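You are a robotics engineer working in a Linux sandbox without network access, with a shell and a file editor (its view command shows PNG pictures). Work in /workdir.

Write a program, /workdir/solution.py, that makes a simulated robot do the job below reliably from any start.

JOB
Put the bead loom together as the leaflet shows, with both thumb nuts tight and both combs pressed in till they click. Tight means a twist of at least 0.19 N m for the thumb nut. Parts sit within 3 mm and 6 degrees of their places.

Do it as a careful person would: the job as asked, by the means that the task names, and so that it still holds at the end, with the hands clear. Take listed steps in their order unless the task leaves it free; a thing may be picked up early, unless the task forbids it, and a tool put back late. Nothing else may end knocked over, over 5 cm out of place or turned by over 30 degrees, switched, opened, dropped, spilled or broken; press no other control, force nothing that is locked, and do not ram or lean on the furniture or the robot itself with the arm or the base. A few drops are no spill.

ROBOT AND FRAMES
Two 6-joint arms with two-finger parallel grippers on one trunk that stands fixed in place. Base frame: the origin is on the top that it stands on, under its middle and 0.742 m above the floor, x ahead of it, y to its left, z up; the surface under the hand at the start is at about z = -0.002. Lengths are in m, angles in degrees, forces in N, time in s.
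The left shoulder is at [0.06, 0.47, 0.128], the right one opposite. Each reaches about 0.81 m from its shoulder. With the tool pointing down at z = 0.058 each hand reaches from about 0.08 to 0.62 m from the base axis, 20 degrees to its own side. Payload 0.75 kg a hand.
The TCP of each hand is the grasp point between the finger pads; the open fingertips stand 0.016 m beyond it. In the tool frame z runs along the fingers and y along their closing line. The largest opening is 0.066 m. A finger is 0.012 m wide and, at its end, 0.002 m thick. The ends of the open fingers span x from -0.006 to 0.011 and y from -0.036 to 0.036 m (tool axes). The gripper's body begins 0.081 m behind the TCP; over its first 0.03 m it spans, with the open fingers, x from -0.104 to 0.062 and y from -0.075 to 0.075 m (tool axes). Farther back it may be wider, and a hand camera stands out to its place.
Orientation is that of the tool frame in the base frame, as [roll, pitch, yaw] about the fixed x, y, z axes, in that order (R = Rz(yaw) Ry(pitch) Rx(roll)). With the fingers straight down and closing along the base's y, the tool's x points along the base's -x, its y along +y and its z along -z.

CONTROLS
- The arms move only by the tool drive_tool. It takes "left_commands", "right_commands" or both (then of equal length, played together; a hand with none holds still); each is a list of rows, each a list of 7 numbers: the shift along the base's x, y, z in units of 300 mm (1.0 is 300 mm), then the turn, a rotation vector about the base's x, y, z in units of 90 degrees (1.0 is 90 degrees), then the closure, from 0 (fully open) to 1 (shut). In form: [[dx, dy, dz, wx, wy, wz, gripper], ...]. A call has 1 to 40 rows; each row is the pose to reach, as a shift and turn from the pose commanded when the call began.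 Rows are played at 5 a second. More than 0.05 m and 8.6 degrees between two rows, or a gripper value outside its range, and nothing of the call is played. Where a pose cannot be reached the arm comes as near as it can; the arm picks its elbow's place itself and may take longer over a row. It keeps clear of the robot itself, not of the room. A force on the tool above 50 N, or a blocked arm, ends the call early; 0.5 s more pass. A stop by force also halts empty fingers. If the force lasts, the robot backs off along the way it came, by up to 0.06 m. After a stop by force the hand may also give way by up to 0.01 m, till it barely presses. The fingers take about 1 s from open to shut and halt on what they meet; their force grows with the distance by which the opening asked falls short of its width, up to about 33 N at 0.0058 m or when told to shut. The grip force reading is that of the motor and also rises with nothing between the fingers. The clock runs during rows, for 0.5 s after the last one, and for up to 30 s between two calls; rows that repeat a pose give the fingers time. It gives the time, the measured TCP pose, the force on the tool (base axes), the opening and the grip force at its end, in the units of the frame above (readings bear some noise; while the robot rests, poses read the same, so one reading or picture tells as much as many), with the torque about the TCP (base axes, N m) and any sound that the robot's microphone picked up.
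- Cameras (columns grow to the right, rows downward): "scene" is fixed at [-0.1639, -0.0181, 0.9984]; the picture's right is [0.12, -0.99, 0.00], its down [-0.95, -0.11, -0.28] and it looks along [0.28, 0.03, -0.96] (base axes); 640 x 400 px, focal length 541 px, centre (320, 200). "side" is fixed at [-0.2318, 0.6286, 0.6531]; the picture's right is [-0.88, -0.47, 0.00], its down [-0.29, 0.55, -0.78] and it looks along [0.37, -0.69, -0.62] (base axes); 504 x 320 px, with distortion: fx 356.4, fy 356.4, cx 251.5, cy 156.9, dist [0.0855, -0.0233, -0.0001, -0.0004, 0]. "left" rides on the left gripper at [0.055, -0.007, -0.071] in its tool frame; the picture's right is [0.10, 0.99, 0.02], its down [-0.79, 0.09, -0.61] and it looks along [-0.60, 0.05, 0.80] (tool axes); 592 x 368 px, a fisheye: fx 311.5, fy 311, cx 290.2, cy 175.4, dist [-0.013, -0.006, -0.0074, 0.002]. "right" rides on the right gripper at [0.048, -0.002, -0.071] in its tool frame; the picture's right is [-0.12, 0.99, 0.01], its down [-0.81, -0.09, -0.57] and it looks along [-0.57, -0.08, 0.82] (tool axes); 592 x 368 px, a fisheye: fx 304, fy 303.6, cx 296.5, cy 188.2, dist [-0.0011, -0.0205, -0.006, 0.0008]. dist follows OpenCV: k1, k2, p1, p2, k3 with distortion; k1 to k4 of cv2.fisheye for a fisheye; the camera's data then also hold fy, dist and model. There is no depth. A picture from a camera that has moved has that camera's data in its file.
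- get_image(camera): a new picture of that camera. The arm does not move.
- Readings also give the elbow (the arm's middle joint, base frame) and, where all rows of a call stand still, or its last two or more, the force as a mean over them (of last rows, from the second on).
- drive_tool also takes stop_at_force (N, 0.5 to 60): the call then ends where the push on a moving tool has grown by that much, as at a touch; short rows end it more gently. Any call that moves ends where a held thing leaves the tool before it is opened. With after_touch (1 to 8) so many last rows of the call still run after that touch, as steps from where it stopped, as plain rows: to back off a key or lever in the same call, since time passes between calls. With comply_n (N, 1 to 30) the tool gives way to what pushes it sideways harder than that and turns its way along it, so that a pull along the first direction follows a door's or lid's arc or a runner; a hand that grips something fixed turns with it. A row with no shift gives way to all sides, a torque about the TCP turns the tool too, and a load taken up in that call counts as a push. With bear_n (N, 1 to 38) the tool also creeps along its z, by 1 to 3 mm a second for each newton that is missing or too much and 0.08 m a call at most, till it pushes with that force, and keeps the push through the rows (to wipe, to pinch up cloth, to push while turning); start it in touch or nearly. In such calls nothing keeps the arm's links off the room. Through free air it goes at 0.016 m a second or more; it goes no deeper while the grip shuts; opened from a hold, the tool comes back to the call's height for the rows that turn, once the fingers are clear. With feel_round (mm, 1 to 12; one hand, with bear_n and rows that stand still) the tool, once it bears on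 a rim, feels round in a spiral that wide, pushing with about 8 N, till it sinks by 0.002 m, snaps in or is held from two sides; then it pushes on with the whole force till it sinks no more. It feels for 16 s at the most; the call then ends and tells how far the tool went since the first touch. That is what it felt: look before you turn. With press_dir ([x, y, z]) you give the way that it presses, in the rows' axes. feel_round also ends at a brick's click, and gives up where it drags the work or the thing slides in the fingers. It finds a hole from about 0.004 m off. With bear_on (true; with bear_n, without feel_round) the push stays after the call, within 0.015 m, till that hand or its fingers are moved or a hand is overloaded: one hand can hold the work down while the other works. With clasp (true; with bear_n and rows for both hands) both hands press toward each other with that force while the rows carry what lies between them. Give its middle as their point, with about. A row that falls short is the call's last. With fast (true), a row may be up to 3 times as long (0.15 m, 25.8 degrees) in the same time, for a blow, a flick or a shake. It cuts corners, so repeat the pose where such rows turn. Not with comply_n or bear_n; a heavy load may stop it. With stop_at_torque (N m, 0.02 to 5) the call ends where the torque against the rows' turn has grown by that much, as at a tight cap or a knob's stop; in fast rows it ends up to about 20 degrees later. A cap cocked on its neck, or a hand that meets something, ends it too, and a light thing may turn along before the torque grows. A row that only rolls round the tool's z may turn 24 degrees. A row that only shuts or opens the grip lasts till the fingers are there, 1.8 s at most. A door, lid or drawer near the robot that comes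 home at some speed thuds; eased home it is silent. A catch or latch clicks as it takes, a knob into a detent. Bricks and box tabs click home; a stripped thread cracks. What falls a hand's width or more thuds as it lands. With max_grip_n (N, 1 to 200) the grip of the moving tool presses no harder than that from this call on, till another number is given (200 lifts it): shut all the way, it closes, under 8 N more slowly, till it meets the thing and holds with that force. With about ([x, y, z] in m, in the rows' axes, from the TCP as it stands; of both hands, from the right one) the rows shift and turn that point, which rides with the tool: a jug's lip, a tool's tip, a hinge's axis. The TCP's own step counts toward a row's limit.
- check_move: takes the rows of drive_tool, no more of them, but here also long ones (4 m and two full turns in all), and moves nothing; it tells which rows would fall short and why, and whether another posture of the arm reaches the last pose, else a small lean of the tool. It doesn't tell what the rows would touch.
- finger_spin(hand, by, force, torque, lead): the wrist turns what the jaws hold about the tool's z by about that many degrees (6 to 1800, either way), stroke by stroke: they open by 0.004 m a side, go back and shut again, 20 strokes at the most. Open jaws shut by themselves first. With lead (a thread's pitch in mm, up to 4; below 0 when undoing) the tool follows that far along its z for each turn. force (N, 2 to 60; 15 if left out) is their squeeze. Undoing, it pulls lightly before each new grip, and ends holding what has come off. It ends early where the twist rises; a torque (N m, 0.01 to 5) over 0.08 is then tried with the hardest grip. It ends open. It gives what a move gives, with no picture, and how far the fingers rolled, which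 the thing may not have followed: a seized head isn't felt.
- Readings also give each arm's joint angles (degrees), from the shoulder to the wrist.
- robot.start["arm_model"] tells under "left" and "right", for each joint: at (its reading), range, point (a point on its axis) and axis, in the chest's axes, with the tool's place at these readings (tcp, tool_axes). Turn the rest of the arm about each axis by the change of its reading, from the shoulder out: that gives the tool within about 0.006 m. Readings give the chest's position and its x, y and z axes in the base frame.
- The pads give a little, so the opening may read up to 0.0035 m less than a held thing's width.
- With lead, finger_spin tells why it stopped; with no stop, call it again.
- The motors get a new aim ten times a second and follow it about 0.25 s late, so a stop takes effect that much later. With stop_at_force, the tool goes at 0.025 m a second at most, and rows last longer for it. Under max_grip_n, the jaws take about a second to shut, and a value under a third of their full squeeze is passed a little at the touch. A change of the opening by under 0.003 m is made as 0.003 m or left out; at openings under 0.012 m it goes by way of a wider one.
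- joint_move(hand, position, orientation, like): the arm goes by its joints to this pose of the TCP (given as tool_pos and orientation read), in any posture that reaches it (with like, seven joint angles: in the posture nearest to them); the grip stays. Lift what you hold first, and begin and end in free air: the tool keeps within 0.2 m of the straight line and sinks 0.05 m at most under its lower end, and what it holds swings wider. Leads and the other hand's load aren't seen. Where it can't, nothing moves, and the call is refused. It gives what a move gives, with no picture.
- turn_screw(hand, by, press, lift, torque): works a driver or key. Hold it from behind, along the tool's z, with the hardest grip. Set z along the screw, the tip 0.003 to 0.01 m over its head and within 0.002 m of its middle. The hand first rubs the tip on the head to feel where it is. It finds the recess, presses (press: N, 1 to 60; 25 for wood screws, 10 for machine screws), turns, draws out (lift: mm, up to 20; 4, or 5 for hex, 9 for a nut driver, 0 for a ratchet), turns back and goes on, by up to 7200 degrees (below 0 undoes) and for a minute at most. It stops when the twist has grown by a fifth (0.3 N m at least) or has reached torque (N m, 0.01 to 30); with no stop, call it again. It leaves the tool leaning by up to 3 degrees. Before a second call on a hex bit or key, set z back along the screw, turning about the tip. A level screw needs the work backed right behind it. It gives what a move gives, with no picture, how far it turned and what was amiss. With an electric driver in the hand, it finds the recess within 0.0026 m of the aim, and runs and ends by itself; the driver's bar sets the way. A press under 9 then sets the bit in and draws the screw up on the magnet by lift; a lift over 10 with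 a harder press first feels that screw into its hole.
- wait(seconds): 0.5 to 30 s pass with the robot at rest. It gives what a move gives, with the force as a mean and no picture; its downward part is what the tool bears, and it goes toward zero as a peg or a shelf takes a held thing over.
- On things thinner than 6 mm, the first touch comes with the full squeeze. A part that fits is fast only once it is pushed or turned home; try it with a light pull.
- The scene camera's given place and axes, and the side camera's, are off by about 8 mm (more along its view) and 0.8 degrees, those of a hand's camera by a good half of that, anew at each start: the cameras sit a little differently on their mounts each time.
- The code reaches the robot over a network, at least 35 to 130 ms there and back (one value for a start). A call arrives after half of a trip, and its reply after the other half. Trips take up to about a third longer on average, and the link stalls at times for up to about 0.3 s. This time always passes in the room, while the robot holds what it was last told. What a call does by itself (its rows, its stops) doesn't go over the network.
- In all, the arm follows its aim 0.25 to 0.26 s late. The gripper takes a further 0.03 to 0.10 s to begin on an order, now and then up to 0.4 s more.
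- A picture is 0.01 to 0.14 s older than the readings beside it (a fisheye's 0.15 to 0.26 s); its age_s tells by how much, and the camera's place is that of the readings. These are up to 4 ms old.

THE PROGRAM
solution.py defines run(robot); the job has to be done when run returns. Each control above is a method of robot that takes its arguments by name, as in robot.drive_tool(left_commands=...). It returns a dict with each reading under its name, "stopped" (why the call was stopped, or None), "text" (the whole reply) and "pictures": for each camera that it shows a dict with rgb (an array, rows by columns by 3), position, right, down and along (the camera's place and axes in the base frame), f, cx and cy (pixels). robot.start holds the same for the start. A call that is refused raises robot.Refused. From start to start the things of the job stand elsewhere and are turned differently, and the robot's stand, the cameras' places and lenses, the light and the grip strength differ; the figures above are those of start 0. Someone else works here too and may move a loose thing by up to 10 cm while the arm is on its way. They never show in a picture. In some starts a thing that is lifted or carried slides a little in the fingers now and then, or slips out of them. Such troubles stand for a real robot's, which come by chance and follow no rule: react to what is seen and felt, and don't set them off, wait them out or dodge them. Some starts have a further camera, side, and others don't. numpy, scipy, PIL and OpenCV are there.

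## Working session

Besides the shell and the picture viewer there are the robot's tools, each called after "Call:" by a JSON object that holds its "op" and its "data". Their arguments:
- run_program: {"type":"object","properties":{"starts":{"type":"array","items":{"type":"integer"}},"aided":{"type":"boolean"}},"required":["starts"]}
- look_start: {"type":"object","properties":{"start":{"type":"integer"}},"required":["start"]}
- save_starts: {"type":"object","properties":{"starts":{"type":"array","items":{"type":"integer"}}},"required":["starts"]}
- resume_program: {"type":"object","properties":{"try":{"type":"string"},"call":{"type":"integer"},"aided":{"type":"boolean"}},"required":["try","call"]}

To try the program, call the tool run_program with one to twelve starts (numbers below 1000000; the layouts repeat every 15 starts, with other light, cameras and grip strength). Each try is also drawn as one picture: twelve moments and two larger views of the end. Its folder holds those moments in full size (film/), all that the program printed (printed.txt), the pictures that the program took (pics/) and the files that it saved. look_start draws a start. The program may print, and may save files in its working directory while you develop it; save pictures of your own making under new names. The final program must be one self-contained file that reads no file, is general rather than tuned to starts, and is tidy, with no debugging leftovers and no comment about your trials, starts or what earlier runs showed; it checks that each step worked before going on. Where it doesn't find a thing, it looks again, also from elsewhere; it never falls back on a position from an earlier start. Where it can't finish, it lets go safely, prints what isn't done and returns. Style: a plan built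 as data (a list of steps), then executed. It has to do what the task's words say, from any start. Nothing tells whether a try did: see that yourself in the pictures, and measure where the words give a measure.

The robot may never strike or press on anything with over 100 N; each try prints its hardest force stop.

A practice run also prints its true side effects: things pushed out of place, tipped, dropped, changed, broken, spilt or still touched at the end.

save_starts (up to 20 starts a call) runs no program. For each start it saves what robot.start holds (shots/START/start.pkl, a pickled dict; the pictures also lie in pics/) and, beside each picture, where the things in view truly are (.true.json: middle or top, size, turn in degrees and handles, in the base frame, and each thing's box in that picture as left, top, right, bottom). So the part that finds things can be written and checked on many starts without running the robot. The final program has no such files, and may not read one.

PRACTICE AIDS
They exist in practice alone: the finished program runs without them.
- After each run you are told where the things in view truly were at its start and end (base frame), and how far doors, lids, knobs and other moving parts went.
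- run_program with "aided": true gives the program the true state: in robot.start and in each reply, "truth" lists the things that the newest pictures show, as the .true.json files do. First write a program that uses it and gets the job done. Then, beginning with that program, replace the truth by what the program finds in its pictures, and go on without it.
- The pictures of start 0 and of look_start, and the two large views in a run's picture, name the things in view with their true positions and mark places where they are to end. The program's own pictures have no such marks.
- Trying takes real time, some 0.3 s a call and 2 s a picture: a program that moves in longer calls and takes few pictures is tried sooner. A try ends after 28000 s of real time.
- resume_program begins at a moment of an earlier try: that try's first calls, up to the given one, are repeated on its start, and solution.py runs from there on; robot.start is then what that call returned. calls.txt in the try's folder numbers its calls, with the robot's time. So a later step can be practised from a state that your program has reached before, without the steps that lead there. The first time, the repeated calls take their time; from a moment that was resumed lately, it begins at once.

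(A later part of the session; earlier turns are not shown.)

```bash
cd /workdir && wc -l src/*.py && cat src/g_job.py
```

```text
  141 src/a_geom.py
   97 src/b_shape.py
  185 src/c_models.py
  378 src/d_vision.py
  205 src/e_arm.py
  232 src/f_bench.py
  537 src/g_job.py
 1775 total


# ---------------------------------------------------------------- the steps

JOSTLED = np.array([1, 1, 0, 0, 0, 0.7])
TUMBLED = np.array([2, 2, 1.5, 3, 3, 3])
SLID = np.array([1.5, 0.25, 1.5, 0.7, 2.5, 0.7])
SWAYED = np.array([1, 1, 1, 0.4, 0.4, 0.4])
SEEN = 0.42


class Job(Bench):
    """Looks, moves and the steps that are made of them."""

    def log(self, *a):  #DEV
        pass  #DEV
  #DEV
    def refit(self, picture, things, thing, spreads, pivot=(0, 0, 0), enough=0.6, count=3):
        """Fits things, allowing for ever larger moves of one thing; gives the share of it that is seen."""
        before, tries = self.world.save(), []
        for spread in spreads:
            self.world.restore(before)
            thing.loosen(spread, pivot)
            merit = self.world.fit(picture, things, enough=enough, count=count)
            family = self.family(thing)
            share = sum(t.share * t.shown for t in family) / (sum(t.shown for t in family) + 3) - 0.05 * spread.any()
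            tries.append((merit + share, share, self.world.save()))
            if share > enough:
                break
        _, share, after = max(tries, key=lambda entry: entry[0])
        self.world.restore(after if share > SEEN else before)
        self.log("look", thing.name, share, len(tries))
        return share

    def look(self, arm, thing=None):
        """Looks with a hand's camera. Gives the share of thing that is seen, where it was or near there."""
        picture, things = self.picture(arm.side), self.family(self.table)[1:]
        share = self.refit(picture, things, thing or self.table, np.outer((0, 4, 12) if thing else 0, JOSTLED))
        if arm.load:
            self.refit(picture, [arm.load], arm.load, np.outer((0, 2, 3.5), SLID), arm.load.rest.grip, 0.72, 8)
        return share

    def expect(self, arm, thing, least=SEEN):
        if self.look(arm, thing) <= least:
            self.lose(thing)
            raise Trouble(f"the {thing.name} is not where it was")

    def lose(self, thing):
        thing.put(self.table, self.table.view(thing.pose), np.zeros(6))
        thing.lost, thing.seated = True, False

    def clear(self, arm, tool):
        """This pose, raised till the open hand has room."""
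        while self.room(apply(arm.tucked(tool), hand_points(FULL_OPENING))).min() < 14:
            tool = raised(tool, 5)
        return arm.tucked(tool)

    def stand_over(self, arm, spot, height, aside=0):
        """Brings a hand's camera to where it looks at a spot from above."""
        tool = flat(*spot[:2], height, arm.easy_yaw(spot)) @ DOWN @ flat(0.36 * height - 25, aside)
        tool[1, 3] = np.clip(tool[1, 3] * arm.sign, -20, 310) * arm.sign
        tool[0, 3] = np.clip(tool[0, 3], 130 - 0.22 * abs(tool[1, 3]), self.leaflet.pose[0, 3] - 60)
        self.travel(arm, self.clear(arm, tool))
        arm.wrist.loosen(SWAYED)

    def view_of(self, arm, spot, height, aside=0):
        """Takes a picture of a spot, fits the known things to it and rubs them out."""
        self.stand_over(arm, spot, height, aside)
        picture = self.picture(arm.side)
        self.world.fit(picture, self.family(self.table)[1:])
        self.rub_out(picture)
        return picture

    def in_berth(self, arm, part):
        """Looks whether a lost part is in or on its seat, or at its place on the board, after all."""
        last, kind = part.local, part.kind
        berths = [(part.holder, raised(part.seat, height)) for height in (kind.perch, 0.8 * kind.entry)]
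        for parent, local in berths + [(self.boards[arm.side], part.home)]:
            if parent.known and length((parent.at(local) - part.pose)[:3, 3]) < 70:
                picture = self.view_of(arm, parent.at(local)[:3, 3], parent.at(local)[2, 3] + 60 + part.shape.radius)
                part.put(parent, local, [0.5, 0.5, 0.5 + 0.6 * kind.perch, 0.5, 0.5, 0.5])
                part.lost = False
                share = self.refit(picture, self.family(part), part, np.outer((0, 1, 2.5), TUMBLED), part.shape.middle)
                if share > SEEN and Sketch(self.world, picture, [part]).support(picture)[0] > 0.38:
                    self.log("BERTH", part.share, part.shown, step_between(local, part.local))
                    part.rest = part.rests[0]
                    part.seated = parent is part.holder and kind.sits(step_between(part.seat, part.local))
                    return True
                part.put(self.table, last, np.zeros(6))
                part.lost = True
        return False

    def likely_spots(self, arm, thing):
        """Looks for a lost thing from several places."""
        last, checked = thing.middle, []
        for shift in ((0, 0, 0), (-80, 60, 0), (90, 60, 0), (0, -130, 0), (0, 180, 0), (0, -280, 0)):
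            spot = last + np.multiply(shift, [1, arm.sign, 1])
            picture = self.view_of(arm, spot, 170, self.world.random.uniform(-20, 20))
            for sighting in self.search(picture, thing, spot, 170):
                if sighting.merit > 0.2 and all(length(sighting.middle - other) > 20 for other in checked):
                    self.log("likely", sighting.merit, sighting.middle)
                    checked.append(sighting.middle)
                    yield sighting.middle

    def examine(self, arm, thing, spot):
        """Looks at a spot from two sides near by; rates how well both views show the thing lying the same way."""
        height = spot[2] + 75 + 0.5 * thing.shape.radius
        first = self.search(self.view_of(arm, spot, height, -25), thing, spot, 25)
        self.log("close", [(round(float(r.merit), 2), r.rest.angle) for r in first[:3]])
        if first and first[0].merit > 0.22:
            second = self.search(self.view_of(arm, spot, height, 25), thing, first[0].middle, 25)
            self.log("close", [(round(float(r.merit), 2), r.rest.angle) for r in second[:3]])
            for view, others in ((first, second), (second, first)):
                for sighting in view:
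                    backing = max([other.merit for other in others if other.rest == sighting.rest], default=0)
                    yield sighting._replace(merit=0.6 * sighting.merit + 0.4 * backing)

    def find(self, arm, thing):
        """Looks for a lost thing till a spot shows it clearly; else the best of them has to do."""
        if thing is not self.base and self.in_berth(arm, thing):
            return
        best = Sighting(0.25)
        for spot in self.likely_spots(arm, thing):
            best = max([best, *self.examine(arm, thing, spot)], key=lambda sighting: sighting.merit)
            if best.merit > 0.33:
                break
        if not best.rest:
            raise Trouble(f"the {thing.name} is nowhere to be seen")
        thing.put(self.table, self.table.view(best.pose), np.zeros(6))
        thing.loosen(2 * JOSTLED if thing is self.base else TUMBLED, thing.shape.middle)
        thing.rest, thing.lost = best.rest, False
        self.log("FOUND", thing.middle, yaw_of(thing.pose), tilt_of(thing.pose))

    def travel(self, arm, goal):
        """Goes up, across at a height that clears everything, and down to goal."""
        points, height = hand_points(max(arm.width, arm.opening)), max(arm.pose[2, 3], goal[2, 3])
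        if arm.load:
            points = np.vstack([points, apply(arm.load.local, arm.load.points)])
        elif length(goal[:2, 3] - arm.pose[:2, 3]) > 60:
            height = max(height, 130)
        way = [arm.tucked(level(T, height)) for T in arm.way_to(goal)]
        while self.room(np.vstack([apply(level(T, height), points) for T in way])).min() < 16:
            height += 6
        arm.go(*[arm.tucked(level(T, height)) for T in way], arm.tucked(goal))

    def park(self, arm):
        goal = flat(200, 260 * arm.sign, 160, -45 * arm.sign) @ DOWN
        if length(goal[:3, 3] - arm.pose[:3, 3]) > 60:
            self.travel(arm, goal)

    def withdraw(self, arm):
        """Rises till the fingers have room to open, and opens them if they are empty."""
        back = arm.pose @ flat(z=-15)
        arm.go(back, self.clear(arm, raised(back, 20)), pace=10)
        if not arm.load:
            arm.grip(FULL_OPENING)

    def cramped(self, tool, opening, part):
        """How much room a hand lacks in this pose."""
        points = hand_points(opening)
        wanted = np.minimum(0.5 + 0.3 * (FINGERTIP - points[:, 2]), 12)
        return np.maximum(wanted - self.room(apply(tool, points), [part]), 0).max()

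    def choose(self, arm, part, options):
        """Of options (cost, tool's pose, result), the result of the cheapest with room and in reach."""
        options = {tuple(option[1].round(2).ravel()): option for option in options}.values()
        options = [(cost + 10 * self.cramped(tool, part.rest.width + 8, part), tool, result)
                   for cost, tool, result in sorted(options, key=lambda option: option[0])[:300]]
        for cost, tool, result in sorted(options, key=lambda option: option[0]):
            if self.cramped(tool, part.rest.width + 8, part) < 10 and arm.reaches(tool):
                self.log("chose", cost, yaw_of(tool), tilt_of(tool @ DOWN), self.cramped(tool, part.rest.width + 8, part))
                return result
        raise Trouble(f"the hand has no room for the {part.name}")

    def choose_grip(self, arm, part):
        """The best pose of the tool for taking the part as it lies, in the part's frame."""
        rest, easy, options = part.rest, arm.easy_yaw(part.middle), []
        halfway = (rest.angle + rest.righted) / 2
        twins = part.kind.twins if rest.angle % 180 == 0 else [np.eye(4)]
        for twin, turn, lean in itertools.product(twins, (-90, 90), range(-30, 31, 5)):
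            grip = twin @ rest.tipped(lean - halfway) @ flat(yaw=turn + 90 * rest.axis) @ DOWN @ pose(-PAD)
            grip = pose(np.multiply(rest.grip, part.scale)) @ grip
            tool = part.pose @ grip
            options.append((1.5 * (abs(lean) + tilt_of(tool @ DOWN) * (rest.angle == 0))
                            + 0.5 * abs(wrap(yaw_of(tool) - easy)), tool, grip))
        grip = self.choose(arm, part, options)
        return inv(part.pose) @ raised(part.pose @ grip, min(self.cramped(part.pose @ grip, rest.width + 8, part), 3))

    def pick(self, arm, part):
        """Takes a part up. One that cannot be righted where it lies is taken as it is, to be laid elsewhere."""
        if part.rest.angle and not self.safely(self.choose_grip, arm, part):
            part.rest = part.rest._replace(righted=part.rest.angle)
        rest, grip = part.rest, self.choose_grip(arm, part)
        width = rest.width * part.scale

        def goal(back=0):
            return part.pose @ grip @ flat(z=-back)
        arm.opening = FULL_OPENING
        self.travel(arm, goal(50))
        self.expect(arm, part)
        arm.opening = min(width + 16, FULL_OPENING)
        arm.go(goal(22), pace=10)
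        before = part.local
        self.expect(arm, part, 0.33)
        if length(step_between(before, part.local)[:2]) > 4:
            raise Trouble(f"the {part.name} does not lie still")
        arm.go(goal(12), pace=6)
        arm.trim(goal(12), 2)
        arm.opening = width + 9
        for lift in (0, 2, 4):
            arm.lower(raised(goal(), lift), 1.3)
            arm.trim(goal(), 1)
            arm.grip(0, max_grip_n=200)
            if arm.width < width + 2.5:
                break
            arm.grip(arm.width + 4)
        if abs(arm.width - width + 0.5) > 3:
            self.lose(part)
            raise Trouble(f"the fingers missed the {part.name}")
        local = inv(arm.pose) @ part.pose
        local[1, 3] -= apply(local, np.multiply(rest.grip, part.scale))[1]
        if part.parent in self.boards.values():
            part.parent.loosen(JOSTLED)
        part.put(arm.wrist, local, np.zeros(6))
        arm.load, part.fast = part, False
        arm.go(raised(arm.pose, 15), pace=5, free=False)
        arm.go(raised(arm.pose, 12), pace=10)
        part.loosen(SLID, rest.grip)
        self.look(arm)
        self.log("in hand", step_between(local, part.local))

    def release(self, arm):
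        arm.grip(min(arm.width + 10, FULL_OPENING))
        arm.load = None
        self.withdraw(arm)

    def set_down(self, arm, part):
        """Puts a held part on a free patch of the parts board: righted if it can, else as it lay or as it hangs."""
        board, rest, options = self.boards[arm.side], part.rest, []
        spin = flat(yaw=(rest.angle == 180) * (90 - np.arctan2(*-part.local[2, 1::-1]) / RAD))
        ways = map(part.shape.lying, (rest.tipped(rest.righted) @ spin, rest.tipped(rest.angle), DOWN @ part.local))
        for (rank, lying), x, y, yaw in itertools.product(enumerate(ways), (0, 40, 75), (-35, -5), range(0, 360, 24)):
            T = board.at(flat(x, y * arm.sign, BOARD_TOP, yaw) @ lying)
            tool = T @ inv(part.local)
            if self.room(apply(raised(T, 12), part.points)).min() > 10 and abs(x) + part.shape.radius < 115:
                awkward = abs(T[:3, 2] @ arm.outward(T[:3, 3]) - 0.2) + 5 * rank
                options.append((0.3 * abs(wrap(yaw_of(tool) - arm.easy_yaw(T[:3, 3]))) + 50 * awkward, tool, tool))
        goal = self.choose(arm, part, options)
        self.travel(arm, raised(goal, 25))
        part.loosen(SLID, rest.grip)
        self.look(arm)
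        arm.go(raised(arm.pose, 8 - self.room(apply(part.pose, part.points)).min()), pace=4)
        arm.sink(arm.pose, apply(part.pose, part.points)[:, 2].min() - board.at(flat(z=BOARD_TOP))[2, 3])
        self.lose(part)
        self.release(arm)

    def choose_seat(self, arm, part):
        """The best way round for a held part in its seat."""
        easy = flat(yaw=yaw_of(self.base.pose) - 90 - 90 * arm.sign * (part.kind.twins is ROUND)) @ DOWN
        tools = [(part.holder.at(part.seat @ twin) @ inv(part.local), part.seat @ twin) for twin in part.kind.twins]
        return self.choose(arm, part, [(length(step_between(easy, tool)[3:]), tool, seat) for tool, seat in tools])

    def insert(self, arm, part):
        """Lines a held part up over its seat, lowers it in and lets go."""
        kind, rest, entry, seat = part.kind, part.rest, part.kind.entry * part.scale, self.choose_seat(arm, part)

        def goal(height=0):
            return raised(part.holder.at(seat) @ inv(part.local), height)

        def off():
            return step_between(part.holder.at(seat), part.pose)

        def check(slid):
            self.base.loosen(JOSTLED)
            part.loosen(slid * SLID, rest.grip)
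            self.expect(arm, self.base)
        self.travel(arm, goal(entry + 15) @ flat(-25 if kind is KINDS["end"] else -5))
        check(1)
        arm.go(goal(entry + 22), goal(entry + 12), pace=10)
        for _ in range(4):
            key = apply(part.local, (-20 if kind is KINDS["end"] else 0, 0, 0))
            arm.lower(goal(entry + 4), 2)
            arm.trim(goal(entry + 4), 1.5, key)
            check(0.3)
            self.log("hover", off())
            arm.trim(goal(entry + 4), 0.4, key)
            self.log("trimmed", off())
            arm.sink(goal(off()[2]), off()[2] - kind.perch, off()[2] - entry + 7, key)
            self.log("touch", off())
            for _ in range(2):
                if off()[2] > kind.perch + 2.5 and length(off()[:2]) < 5:
                    arm.play([arm.aim] * 5, bear_n=4, feel_round=3, press_dir=[0, 0, -1])
                    self.log("felt", off())
                    arm.sink(arm.pose, off()[2] - kind.perch)
                    self.log("down", off())
            check(0.7)
            self.log("seen", off())
            if kind.sits(off()):
                break
            arm.go(raised(arm.pose, entry + 12 - off()[2]), pace=4, free=False)
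        else:
            raise Trouble(f"the {part.name} does not go in")
        part.put(part.holder, raised(seat, kind.perch), [0.4, 0.4, 0.3 + 0.2 * kind.perch, 0.4, 0.4, 0.4])
        part.rest, part.seated = kind.rests[0], True
        self.release(arm)

    def verify(self, arm, *parts):
        """Looks whether parts sit in their seats."""
        self.base.loosen([1.5, 1.5, 0, 0, 0, 2], self.base.view(parts[0].pose)[:3, 3])
        self.expect(arm, self.base)
        for part in parts:
            self.log("seated", part.share, part.shown, step_between(part.seat, part.local)[:3])
            if part.shown > 20 and part.share < 0.36:
                self.lose(part)
                raise Trouble(f"the {part.name} is not in its seat")

    def fit(self, arm, part):
        if not arm.load:
            self.pick(arm, part)
        if part.rest.righted or not self.safely(self.choose_seat, arm, part):
            self.set_down(arm, part)
        else:
            self.insert(arm, part)
            self.verify(arm, part)

    def tighten(self, arm, nut):
        """Spins a nut down with a light grip that may slip, and turns its last stretch with a hard one."""
        width = 26 * nut.scale + 8
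        points, twists = hand_points(width), [0, 0, 0]
        points = points[points[:, 2] < -5]

        def height():
            return (nut.local[2, 3] - FOOT_TOP) * nut.scale

        def goal(turn=0):
            lift = np.clip(height() - 2, 0, 6) + 8
            return nut.holder.at(raised(nut.seat, lift)) @ flat(yaw=180 + turn) @ DOWN @ pose(-PAD)

        def turned():
            return step_between(goal(), arm.pose)[5]

        def turn_to(end, swing, **options):
            """Each stroke also tugs the loom back a little toward where it stood, lest it creep away."""
            turns = np.linspace(turned(), end, int(1.1 * abs(end - turned()) / swing) + 2)[1:]
            tugs = np.outer(np.clip(turns / 25, -1, 1), np.clip(0.015 * (nut.middle - stood)[:2], -0.35, 0.35))
            arm.go(*[flat(*tug) @ goal(turn) for tug, turn in zip(tugs, turns)], swing=swing, using=WRIST, **options)

        def wring(end):
            """The steps shrink as the twist grows; a push keeps the loom from turning along."""
            strained = 0
            for _ in range(20):
                if turned() < end + 1 or nut.fast or strained > 25:
                    break
                step = np.clip(min((TWIST - arm.twist) / 0.022, turned() - end), 3, 10)
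                strained += step * (arm.twist > SNUG)
                if arm.push < 8:
                    arm.press(12)
                turn_to(turned() - step, 7.5, free=False)
                self.log("wring", arm.twist)
                if arm.twist > SNUG:
                    twists.append(arm.twist)
                    patience = min(0.003 * len(twists), 0.08)
                    nut.fast = arm.twist > TWIST or np.mean(sorted(twists)[-3:]) > TIGHT - patience
            arm.go(arm.pose, free=False)
        self.travel(arm, raised(goal(), 40))
        self.expect(arm, self.base)
        stood, arm.opening = nut.middle, width
        arm.go(raised(goal(), 30), pace=5, rest=3)
        arm.go(raised(goal(), 14), pace=6)
        arm.trim(goal(), 1.5)
        for _ in range(14):
            sweep = max([20] + [a for a in range(20, 61, 4) if all(
                self.room(apply(goal(turn), points), [nut]).min() > 3.5 for turn in (-a, a))])
            loose = 360 * (height() - 1.2)
            self.log("sweep", sweep, height(), step_between(goal(), arm.pose)[:3])
            for _ in range(5):
                if abs(arm.pose[2, 3] - goal()[2, 3]) > 2:
                    arm.lower(goal(turned()), 1.2)
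                turn_to(sweep, 22, fast=True)
                self.log("at", step_between(arm.pose, goal(sweep)))
                arm.trim(goal(sweep), 1.3)
                arm.grip(0, max_grip_n=10 if loose > 0 else 200)
                if loose > 0:
                    turn_to(-sweep, 7.5, free=False)
                    loose = (loose - 2 * sweep) * (arm.twist < SNUG)
                    self.log("spin", arm.twist)
                else:
                    wring(-sweep)
                arm.grip(width)
                if nut.fast:
                    break
            if nut.fast:
                self.withdraw(arm)
            else:
                turn_to(0, 22, fast=True)
            nut.loosen([0, 0, 1.5, 0, 0, 0])
            self.verify(arm, nut)
            if nut.fast:
                break
        nut.fast &= height() < 2.5
        if not nut.fast:
            raise Trouble(f"the {nut.name} does not get tight on its seat")
        print(f"The {nut.name} took a twist of {max(twists):.2f} N m.")

    def click(self, arm, comb):
        """Presses on a comb's back with the shut fingertips, ever harder, till it snaps in."""
        def goal(height):
            return comb.holder.at(raised(comb.seat, COMB_TOP + height)) @ flat(yaw=180) @ DOWN @ pose(-TIP)
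        self.travel(arm, goal(30))
        self.verify(arm, comb)
        arm.grip(0, max_grip_n=200)
        arm.lower(goal(4), 2)
        arm.trim(goal(4), 0.6, TIP)
        arm.sink(goal(4), 4, 7, TIP)
        resting = arm.aim
        for force in range(14, 46, 6):
            if comb.fast or length(step_between(goal(0), arm.pose)[:3]) > 5:
                break
            arm.press(force, TIP)
            self.log("pressed", force, arm.push, step_between(goal(0), arm.pose)[:3])
        arm.play([resting])
        self.withdraw(arm)
        self.verify(arm, comb)
        if not comb.fast:
            raise Trouble(f"the {comb.name} did not click")

    def approach(self, arm):
        """Brings a hand from its start over its board, and looks at that."""
        board = self.boards[arm.side]
        arm.go(arm.tucked(raised(board.pose, 180) @ flat(20, 0, 0, -45 * arm.sign) @ DOWN))
        self.look(arm, board)

    def inspect(self, arm):
        """Looks whether all parts on this side are still in their seats."""
        self.make_ready(arm)
        self.stand_over(arm, self.parts[arm.side, "end"].middle, 135)
        for part in self.family(self.base):
            part.loosen(0.5 * SWAYED)
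        self.verify(arm, *[part for (side, _), part in self.parts.items() if side == arm.side and part.seated])

    def make_way(self, arm):
        for other in self.arms.values():
            if other is not arm:
                self.park(other)

    def make_ready(self, arm):
        """Has an empty hand find the base if it is lost, and takes the other hand out of the way."""
        if self.base.lost:
            seeker = next(hand for hand in (arm, *self.arms.values()) if not hand.load)
            self.make_way(seeker)
            self.find(seeker, self.base)
        self.make_way(arm)

    def let_go(self, arm):
        self.recover(arm)
        if arm.load:
            self.set_down(arm, arm.load)

    def recover(self, arm):
        """After trouble: notes a loss, lets go of anything that is not carried and rises clear."""
        if arm.load and arm.width < 1.5:
            self.lose(arm.load)
            arm.load = None
        if not arm.load and arm.opening == 0:
            arm.grip(min(arm.width + 8, FULL_OPENING))
        self.withdraw(arm)

    def is_done(self, step):
        part = self.parts[step.side, step.part]
        return part.seated and (step.action == "fit" or part.fast)

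    def safely(self, action, *arguments):
        """Tells whether an action went through without trouble."""
        try:
            action(*arguments)
        except (Trouble, self.robot.Refused, ValueError) as trouble:
            self.log("TROUBLE", trouble)
            print("Trouble:", trouble)
            return False
        return True

    def advance(self, step, shaken):
        """One go at a step: after trouble the hand is freed first, and what is lost is looked for."""
        arm, part = self.arms[step.side], self.parts[step.side, step.part]
        self.log("STEP", *step)
        if shaken:
            self.recover(arm)
        self.make_ready(arm)
        if part.lost:
            self.find(arm, part)
        if not self.is_done(step):
            getattr(self, step.action if part.seated else "fit")(arm, part)

    def attempt(self, step):
        """Works at a step till it is done; tells whether that came about."""
        smooth = True
        for _ in range(ATTEMPTS):
            if smooth and self.is_done(step):
                break
            smooth = self.safely(self.advance, step, not smooth)
        return self.is_done(step)


# ---------------------------------------------------------------- the plan

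class Step(NamedTuple):
    action: str
    side: str
    part: str

    def __str__(self):
        return f"{self.action} the {self.side} {self.part}"


LEAFLET = (("end", ["fit"]), ("nut", ["fit", "tighten"]), ("comb", ["fit", "click"]), ("roller", ["fit"]))
PLAN = [Step(action, side, part) for part, actions in LEAFLET for side in SIDES for action in actions]
PLAN.append(Step("fit", "right", "spool"))
ATTEMPTS, ROUNDS = 8, 3
SNUG, TIGHT, TWIST = 0.14, 0.3, 0.38


def run(robot):
    job = Job(robot)
    job.survey()
    for arm in job.arms.values():
        job.safely(job.approach, arm)
    for _ in range(ROUNDS):
        if not all(job.attempt(step) for step in PLAN):
            for arm in job.arms.values():
                job.safely(job.let_go, arm)
            break
        if all([job.safely(job.inspect, arm) for arm in job.arms.values()]):
            break
    for arm in job.arms.values():
        job.safely(job.park, arm)
    undone = [str(step) for step in PLAN if not job.is_done(step)]
    print("Not done: " + ", ".join(undone) if undone else "The loom is together.")
```

```bash
cd /workdir && cat src/f_bench.py && cat dev/lost.py && cat build.sh
```

```text
# ---------------------------------------------------------------- finding things

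CELL = 2.5
GRID = np.dstack(np.meshgrid(np.arange(-100, 450, CELL), np.arange(-500, 500, CELL), indexing="ij"))


def cells(points):
    """The cells of the table's plan that lie under these points."""
    return np.int32(np.clip((points[..., :2] - GRID[0, 0]) / CELL + 0.5, 0, np.subtract(GRID.shape[:2], 1)))


class Sighting(NamedTuple):
    merit: float
    rest: Rest = None
    pose: np.ndarray = None
    middle: np.ndarray = None


class Bench:
    """The robot, its cameras and the things in front of it."""

    def __init__(self, robot):
        self.robot, self.world = robot, World()
        self.arms = {side: Arm(self, side) for side in SIDES}
        for arm in self.arms.values():
            arm.note(robot.start)
        self.table = Frame(self.world)
        self.table.put(None, flat(z=-3), [0, 0, 5, 0, 0, 0])
        self.base = self.add("base", base_shape(), [Rest(180)])
        self.boards = {side: self.add(side + " board", board_shape(sign), [Rest(180)]) for side, sign in SIDES.items()}
        self.parts = {}
        for side, (name, kind) in itertools.product(SIDES, KINDS.items()):
            if name != "spool" or side == "right":
                part = self.parts[side, name] = self.add(f"{side} {name}", kind.shape, kind.rests)
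                part.holder = self.base if kind.holder == "base" else self.parts[side, kind.holder]
                part.seat = flat(yaw=180 * (kind.holder == "base" and side == "right")) @ flat(*kind.seat)
                part.home = flat(*np.multiply(kind.home, [1, SIDES[side], 1, 1]))
                part.kind, part.seated, part.fast = kind, False, False
        self.world.cameras["scene"] = Frame(self.world)
        self.leaflet = Frame(self.world, leaflet_shape(), "leaflet")

    def add(self, name, shape, rests):
        thing = Frame(self.world, shape, name, sized=True)
        thing.rests, thing.rest = rests, rests[0]
        self.world.things.append(thing)
        return thing

    def call(self, control, **arguments):
        """Uses a control, takes the readings and listens for a comb snapping in or popping out."""
        reply = getattr(self.robot, control)(**arguments)
        for side, arm in self.arms.items():
            arm.note(reply)
            for sound in re.findall(r"\b(?:snap|pop)\b", reply["text"].partition("heard:")[2]):
                if side + "_commands" in arguments:
                    self.parts[side, "comb"].fast = sound == "snap"
                    print(f"Heard the {side} comb {sound}.")
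        return reply

    def picture(self, camera):
        return Picture(camera, self.robot.get_image(camera=camera)["pictures"][camera])

    def family(self, root):
        """A thing and all that rests on it."""
        children = [thing for thing in self.world.things if thing.parent is root and not thing.lost]
        return [root] + [thing for child in children for thing in self.family(child)]

    def room(self, points, ignore=()):
        """How far each point is from the table and the things on it."""
        gaps = [thing.shape.distance(apply(inv(thing.pose), points) / thing.scale) * thing.scale
                for thing in [self.leaflet] + self.family(self.table)[1:] if thing not in ignore]
        return np.min(gaps + [points[:, 2] - self.table.pose[2, 3]], axis=0)

    def relief(self):
        """A plan of the heights of the table and the things on it."""
        heights = np.full(GRID.shape[:2], self.table.pose[2, 3], np.float32)
        solids = [apply(thing.pose, corners * thing.scale)
                  for thing in self.family(self.table)[1:] for corners in thing.shape.corners]
        for corners in sorted(solids, key=lambda corners: corners[:, 2].max()):
            cv2.fillConvexPoly(heights, cv2.convexHull(cells(corners)[:, ::-1].copy()), corners[:, 2].max())
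        return heights

    def rub_out(self, picture):
        """Takes the known things' edges out of a picture."""
        things, back = self.world.solids(), inv(self.world.cameras[picture.camera].pose)
        known = Sketch(self.world, picture, things)
        hulls = [picture.project(apply(back @ thing.pose, corners * thing.scale))
                 for thing in things if thing.shape.radius < 50 for corners in thing.shape.corners]
        picture.erase(known.pixels, known.normals, hulls)

    def patches(self, picture, centre, radius, step):
        """Patches of spots near centre that a hand sees and can reach, between the trunk and the leaflet."""
        back, span = inv(self.world.cameras[picture.camera].pose), np.arange(7 * step, radius + 7 * step, 14 * step)
        for shift in itertools.product(np.r_[-span, span], repeat=2):
            spots = np.c_[centre[:2] + shift + step * (np.argwhere(np.ones((14, 14))) - 6.5), np.zeros(196)]
            near = (length((spots - centre)[:, :2]) < radius) & (abs(spots[:, 1] * SIDES[picture.camera] - 130) < 260)
            free = (spots[:, 0] > -40) & (apply(inv(self.leaflet.pose), spots)[:, 0] < -5)
            spots = spots[near & free & picture.shows(picture.project(apply(back, spots)))]
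            if len(spots):
                yield spots

    def odd_colours(self, picture, shape, blur):
        """For each pixel, how far its colour speaks against a shape. Glare and the table are not warm."""
        colours = cv2.GaussianBlur(picture.rgb, (0, 0), blur)
        tint = np.log(colours + 12) @ np.float32([1, 0, -1])
        table = np.c_[GRID[45:150:4, 50:350:4].reshape(-1, 2), np.zeros(27 * 75)]
        table = picture.project(apply(inv(self.world.cameras[picture.camera].pose), table))
        grey = float(np.percentile(picture.sample(tint, table[None, picture.shows(table)]), 30))
        odd = abs(np.clip((tint - grey - 0.2) / 0.15, 0, 1) - shape.warm)
        return 0.3 * odd * np.clip((235 - colours[..., 1]) / 30, 1 - shape.warm, 1)

    def candidates(self, picture, thing, centre, radius):
        """For each rest, the poses near centre in which a lost thing's edges meet the picture's best."""
        camera, shape = self.world.cameras[picture.camera].pose, thing.shape
        eye, back = camera[:3, 3], inv(camera)
        pixel = length(eye - [*centre[:2], 20]) / picture.focal[0]
        slack = float(np.clip(round(shape.radius / pixel / 20), 1.5, 6))
        step = 1.6 * slack * pixel
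        odd, patches = self.odd_colours(picture, shape, 2 / pixel), list(self.patches(picture, centre, radius, step))
        relief, corners = self.relief(), np.vstack(shape.corners)
        for rest in thing.rests:
            lying, found, best = shape.lying(rest.tipped(rest.angle)), [], []
            for spots, yaw in itertools.product(patches, np.arange(0, rest.period, 1.4 * step / shape.radius / RAD)):
                T = flat(yaw=yaw - 0.5 * rest.period + yaw_of(thing.pose)) @ lying
                feet = np.vstack([apply(T, corners) * thing.scale * [0.82, 0.82, 1], np.zeros(3)])
                under = cells(spots[:, None] + feet)
                spots[:, 2] = (relief[under[..., 0], under[..., 1]] - feet[:, 2]).max(1)
                seen_from = apply(inv(T), (eye - spots.mean(0)) / thing.scale)
                points, steps, _ = shape.outline(seen_from)
                weights = np.cumsum(length(np.cross(steps, unit(seen_from - points))))
                some = np.searchsorted(weights, np.linspace(0, weights[-1], 130, endpoint=False))
                some = some[~shape.hides(seen_from, points[some], -0.15)]
                arms, tips = (apply(T, p[some]) * thing.scale for p in (points, points + 0.1 * steps))
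                near, far = (picture.project(apply(back, spots.mean(0) + p)) for p in (arms, tips))
                normals = unit((far - near)[:, ::-1] * [1, -1])
                rarity = (normals @ inv(normals.T @ normals + 2 * np.eye(2)) * normals).sum(1)
                pixels = picture.project(apply(back, (spots[:, None] + arms).reshape(-1, 3))).reshape(len(spots), -1, 2)
                doubts = picture.sample(odd, 0.5 * (pixels + pixels.mean(1, keepdims=True))[:, ::4]).mean(1)
                scores = picture.match(pixels, normals, slack) @ rarity / rarity.sum() - doubts
                T[:3, 3] = T[:3, 3] * thing.scale + spots[scores.argmax()]
                found.append((scores.max(), T, doubts[scores.argmax()]))
            for _, T, doubt in sorted(found, key=lambda entry: -entry[0])[:100]:
                apart = [length(step_between(T, other) * np.repeat([1, 0.3], 3)) > 2 + radius / 8 for other in best]
                if all(apart) and len(best) < 16 / len(thing.rests):
                    best.append(T)
                    yield rest, T, doubt

    def search(self, picture, thing, centre, radius):
        """Fits a lost thing to its candidates; gives the sightings, the best first."""
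        world, before, results = self.world, self.world.save(), []
        back, tumbles = inv(world.cameras[picture.camera].pose), thing is not self.base
        for rest, T, doubt in list(self.candidates(picture, thing, centre, radius)):
            thing.put(self.table, self.table.view(T), np.zeros(6))
            thing.loosen([2, 2, 3, 4, 4, 4] if tumbles else [6, 6, 0, 0, 0, 3], thing.shape.middle)
            thing.lost = False
            merit = world.fit(picture, self.family(thing), least=0.2, enough=0.7)
            sketch = Sketch(world, picture, self.family(thing))
            thing.lost = True
            if merit > 0.2:
                points = apply(thing.pose, thing.points)
                unseen = ~picture.shows(picture.project(apply(back, points)))
                unlikely = (self.room(points) < -5) + 0.5 * tumbles * unseen
                share, met = sketch.support(picture)
                girth = 2 * np.pi * min(thing.shape.radius, 80) * picture.focal[0] / length(apply(back, thing.middle))
                merit = (merit + share) / 2 + 0.3 * np.log(0.7 * met / girth) - doubt - 0.5 * unlikely.mean()
                results.append(Sighting(merit, rest, thing.pose, thing.middle))
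                self.parts_of = getattr(self, "parts_of", {}); self.parts_of[results[-1][0]] = (world.report[0], share, met / girth, doubt, unlikely.mean() / 2)  #DEV
            world.restore(before)
        return sorted(results, key=lambda result: -result.merit)

    def wood_map(self, picture):
        """A plan of the table: 1 where the picture shows wood, -1 where table, 0 where neither."""
        points = np.c_[GRID.reshape(-1, 2), np.full(GRID[..., 0].size, self.table.pose[2, 3] + 14)]
        pixels = picture.project(apply(inv(self.world.cameras[picture.camera].pose), points))
        shown = picture.shows(pixels).reshape(GRID.shape[:2])
        colour = np.log(picture.sample(cv2.GaussianBlur(picture.rgb, (0, 0), 1), pixels.reshape(GRID.shape)) + 12)
        light, warmth = colour.mean(2), colour[..., 0] - colour[..., 2]
        middle = shown & (abs(GRID[..., 0] - 150) < 170) & (abs(GRID[..., 1]) < 350)
        bare = middle & (light > np.percentile(light[middle], 60))
        bare &= warmth <= np.median(warmth[bare])
        wood = np.clip((warmth - np.median(warmth[bare]) - 0.25) / 0.1, -1, 1)
        return np.float32(wood * shown * ((wood > 0) | (light > np.median(light[bare]) - 0.45)))

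    @staticmethod
    def slab_on(plan, half, yaws, region):
        """The best place and turn of a wooden slab with these half sides, and how well it fits."""
        span = np.arange(-70, 71) * CELL
        xs, ys = np.meshgrid(span, span, indexing="ij")
        best = (-np.inf, None)
        for yaw in yaws:
            c, s = np.cos(yaw * RAD), np.sin(yaw * RAD)
            out = np.maximum(abs(c * xs + s * ys) - half[0], abs(c * ys - s * xs) - half[1])
            kernel = np.clip(-out / CELL, -1, 1) * np.where(out < -15, 0.5, out < 12)
            scores = np.where(region, cv2.filter2D(plan, -1, kernel / abs(kernel).sum(), borderType=0), -1)
            cell = np.unravel_index(scores.argmax(), scores.shape)
            if scores[cell] > best[0]:
                best = (scores[cell], flat(*GRID[cell], 0, yaw))
        return best

    def survey(self):
        """Finds the boards and the base in the scene camera's picture."""
        world, start = self.world, self.robot.start
        picture = Picture("scene", start["pictures"]["scene"])
        world.cameras["scene"].put(None, picture.given, [6, 6, 10, 0.5, 0.5, 0.5])
        plan = self.wood_map(picture)
        ahead = abs(GRID[..., 0] - 170) < 130
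        flanks = {side: ahead & (abs(GRID[..., 1] - 280 * sign) < 110) for side, sign in SIDES.items()}
        between = ahead & (abs(GRID[..., 1]) < 150)
        found = []
        for size in np.arange(0.88, 1.13, 0.04):
            boards = {side: self.slab_on(plan, size * np.array([120, 75]), range(-30, 31, 3), flank)
                      for side, flank in flanks.items()}
            found.append((sum(score for score, _ in boards.values()), size, boards))
        _, size, boards = max(found, key=lambda entry: entry[0])
        world.forget(slice(0, 1), [0.03])
        world.mean[0] = size - 1
        for side, (_, place) in boards.items():
            self.boards[side].put(self.table, place, [15, 15, 0, 0, 0, 3])
            local = apply(inv(place), np.dstack([GRID, 0 * plan]))
            plan[(abs(local[..., 0]) < 124 * size) & (abs(local[..., 1]) < 79 * size)] = -0.5
        score, place = self.slab_on(plan, size * np.array([150, 45]), range(40, 141, 2), between)
        self.base.put(self.table, place, [15, 15, 0, 0, 0, 4])
        for (side, _), part in self.parts.items():
            part.put(self.boards[side], part.home, [0.3, 0.3, 0, 0, 0, 0.3])
        x, y, _ = sum(board.middle for board in self.boards.values()) / 2
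        self.leaflet.put(self.table, flat(x + 160, y), [22, 35, 0, 0, 0, 4])
        for root in (*self.boards.values(), self.base):
            world.fit(picture, self.family(root))
        world.fit(picture, [self.leaflet], enough=0.85, count=10)
        for side, arm in self.arms.items():
            world.fit(Picture(side, start["pictures"][side]), arm.fingers)


# ---- development: false alarms at the inspection
_rng=np.random.default_rng(); _M=set(); _inspect=Job.inspect
def _inspect2(j,arm):
    _inspect(j,arm)
    if arm.side not in _M:
        _M.add(arm.side); name=_rng.choice(['end','nut','comb','comb','roller']+['spool']*(arm.side=='right')); j.lose(j.parts[arm.side,name])
        if arm.side=='left' and _rng.random()<.6: j.lose(j.base); name+=' and base'
        raise Trouble('INJECTED '+arm.side+' '+name)
Job.inspect=_inspect2
#!/bin/bash
cd /workdir
if [ "$1" = final ]; then cat src/*.py | grep -v -e '#DEV' -e '\.log("' > solution.py
elif [ "$1" = drop ]; then cat src/*.py dev/hook.py dev/inject.py > solution.py
elif [ "$1" = move ]; then cat src/*.py dev/hook.py dev/move.py > solution.py
else cat src/*.py dev/hook.py > solution.py; fi
python3 -c "import solution"
python3 dev/lint.py
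```

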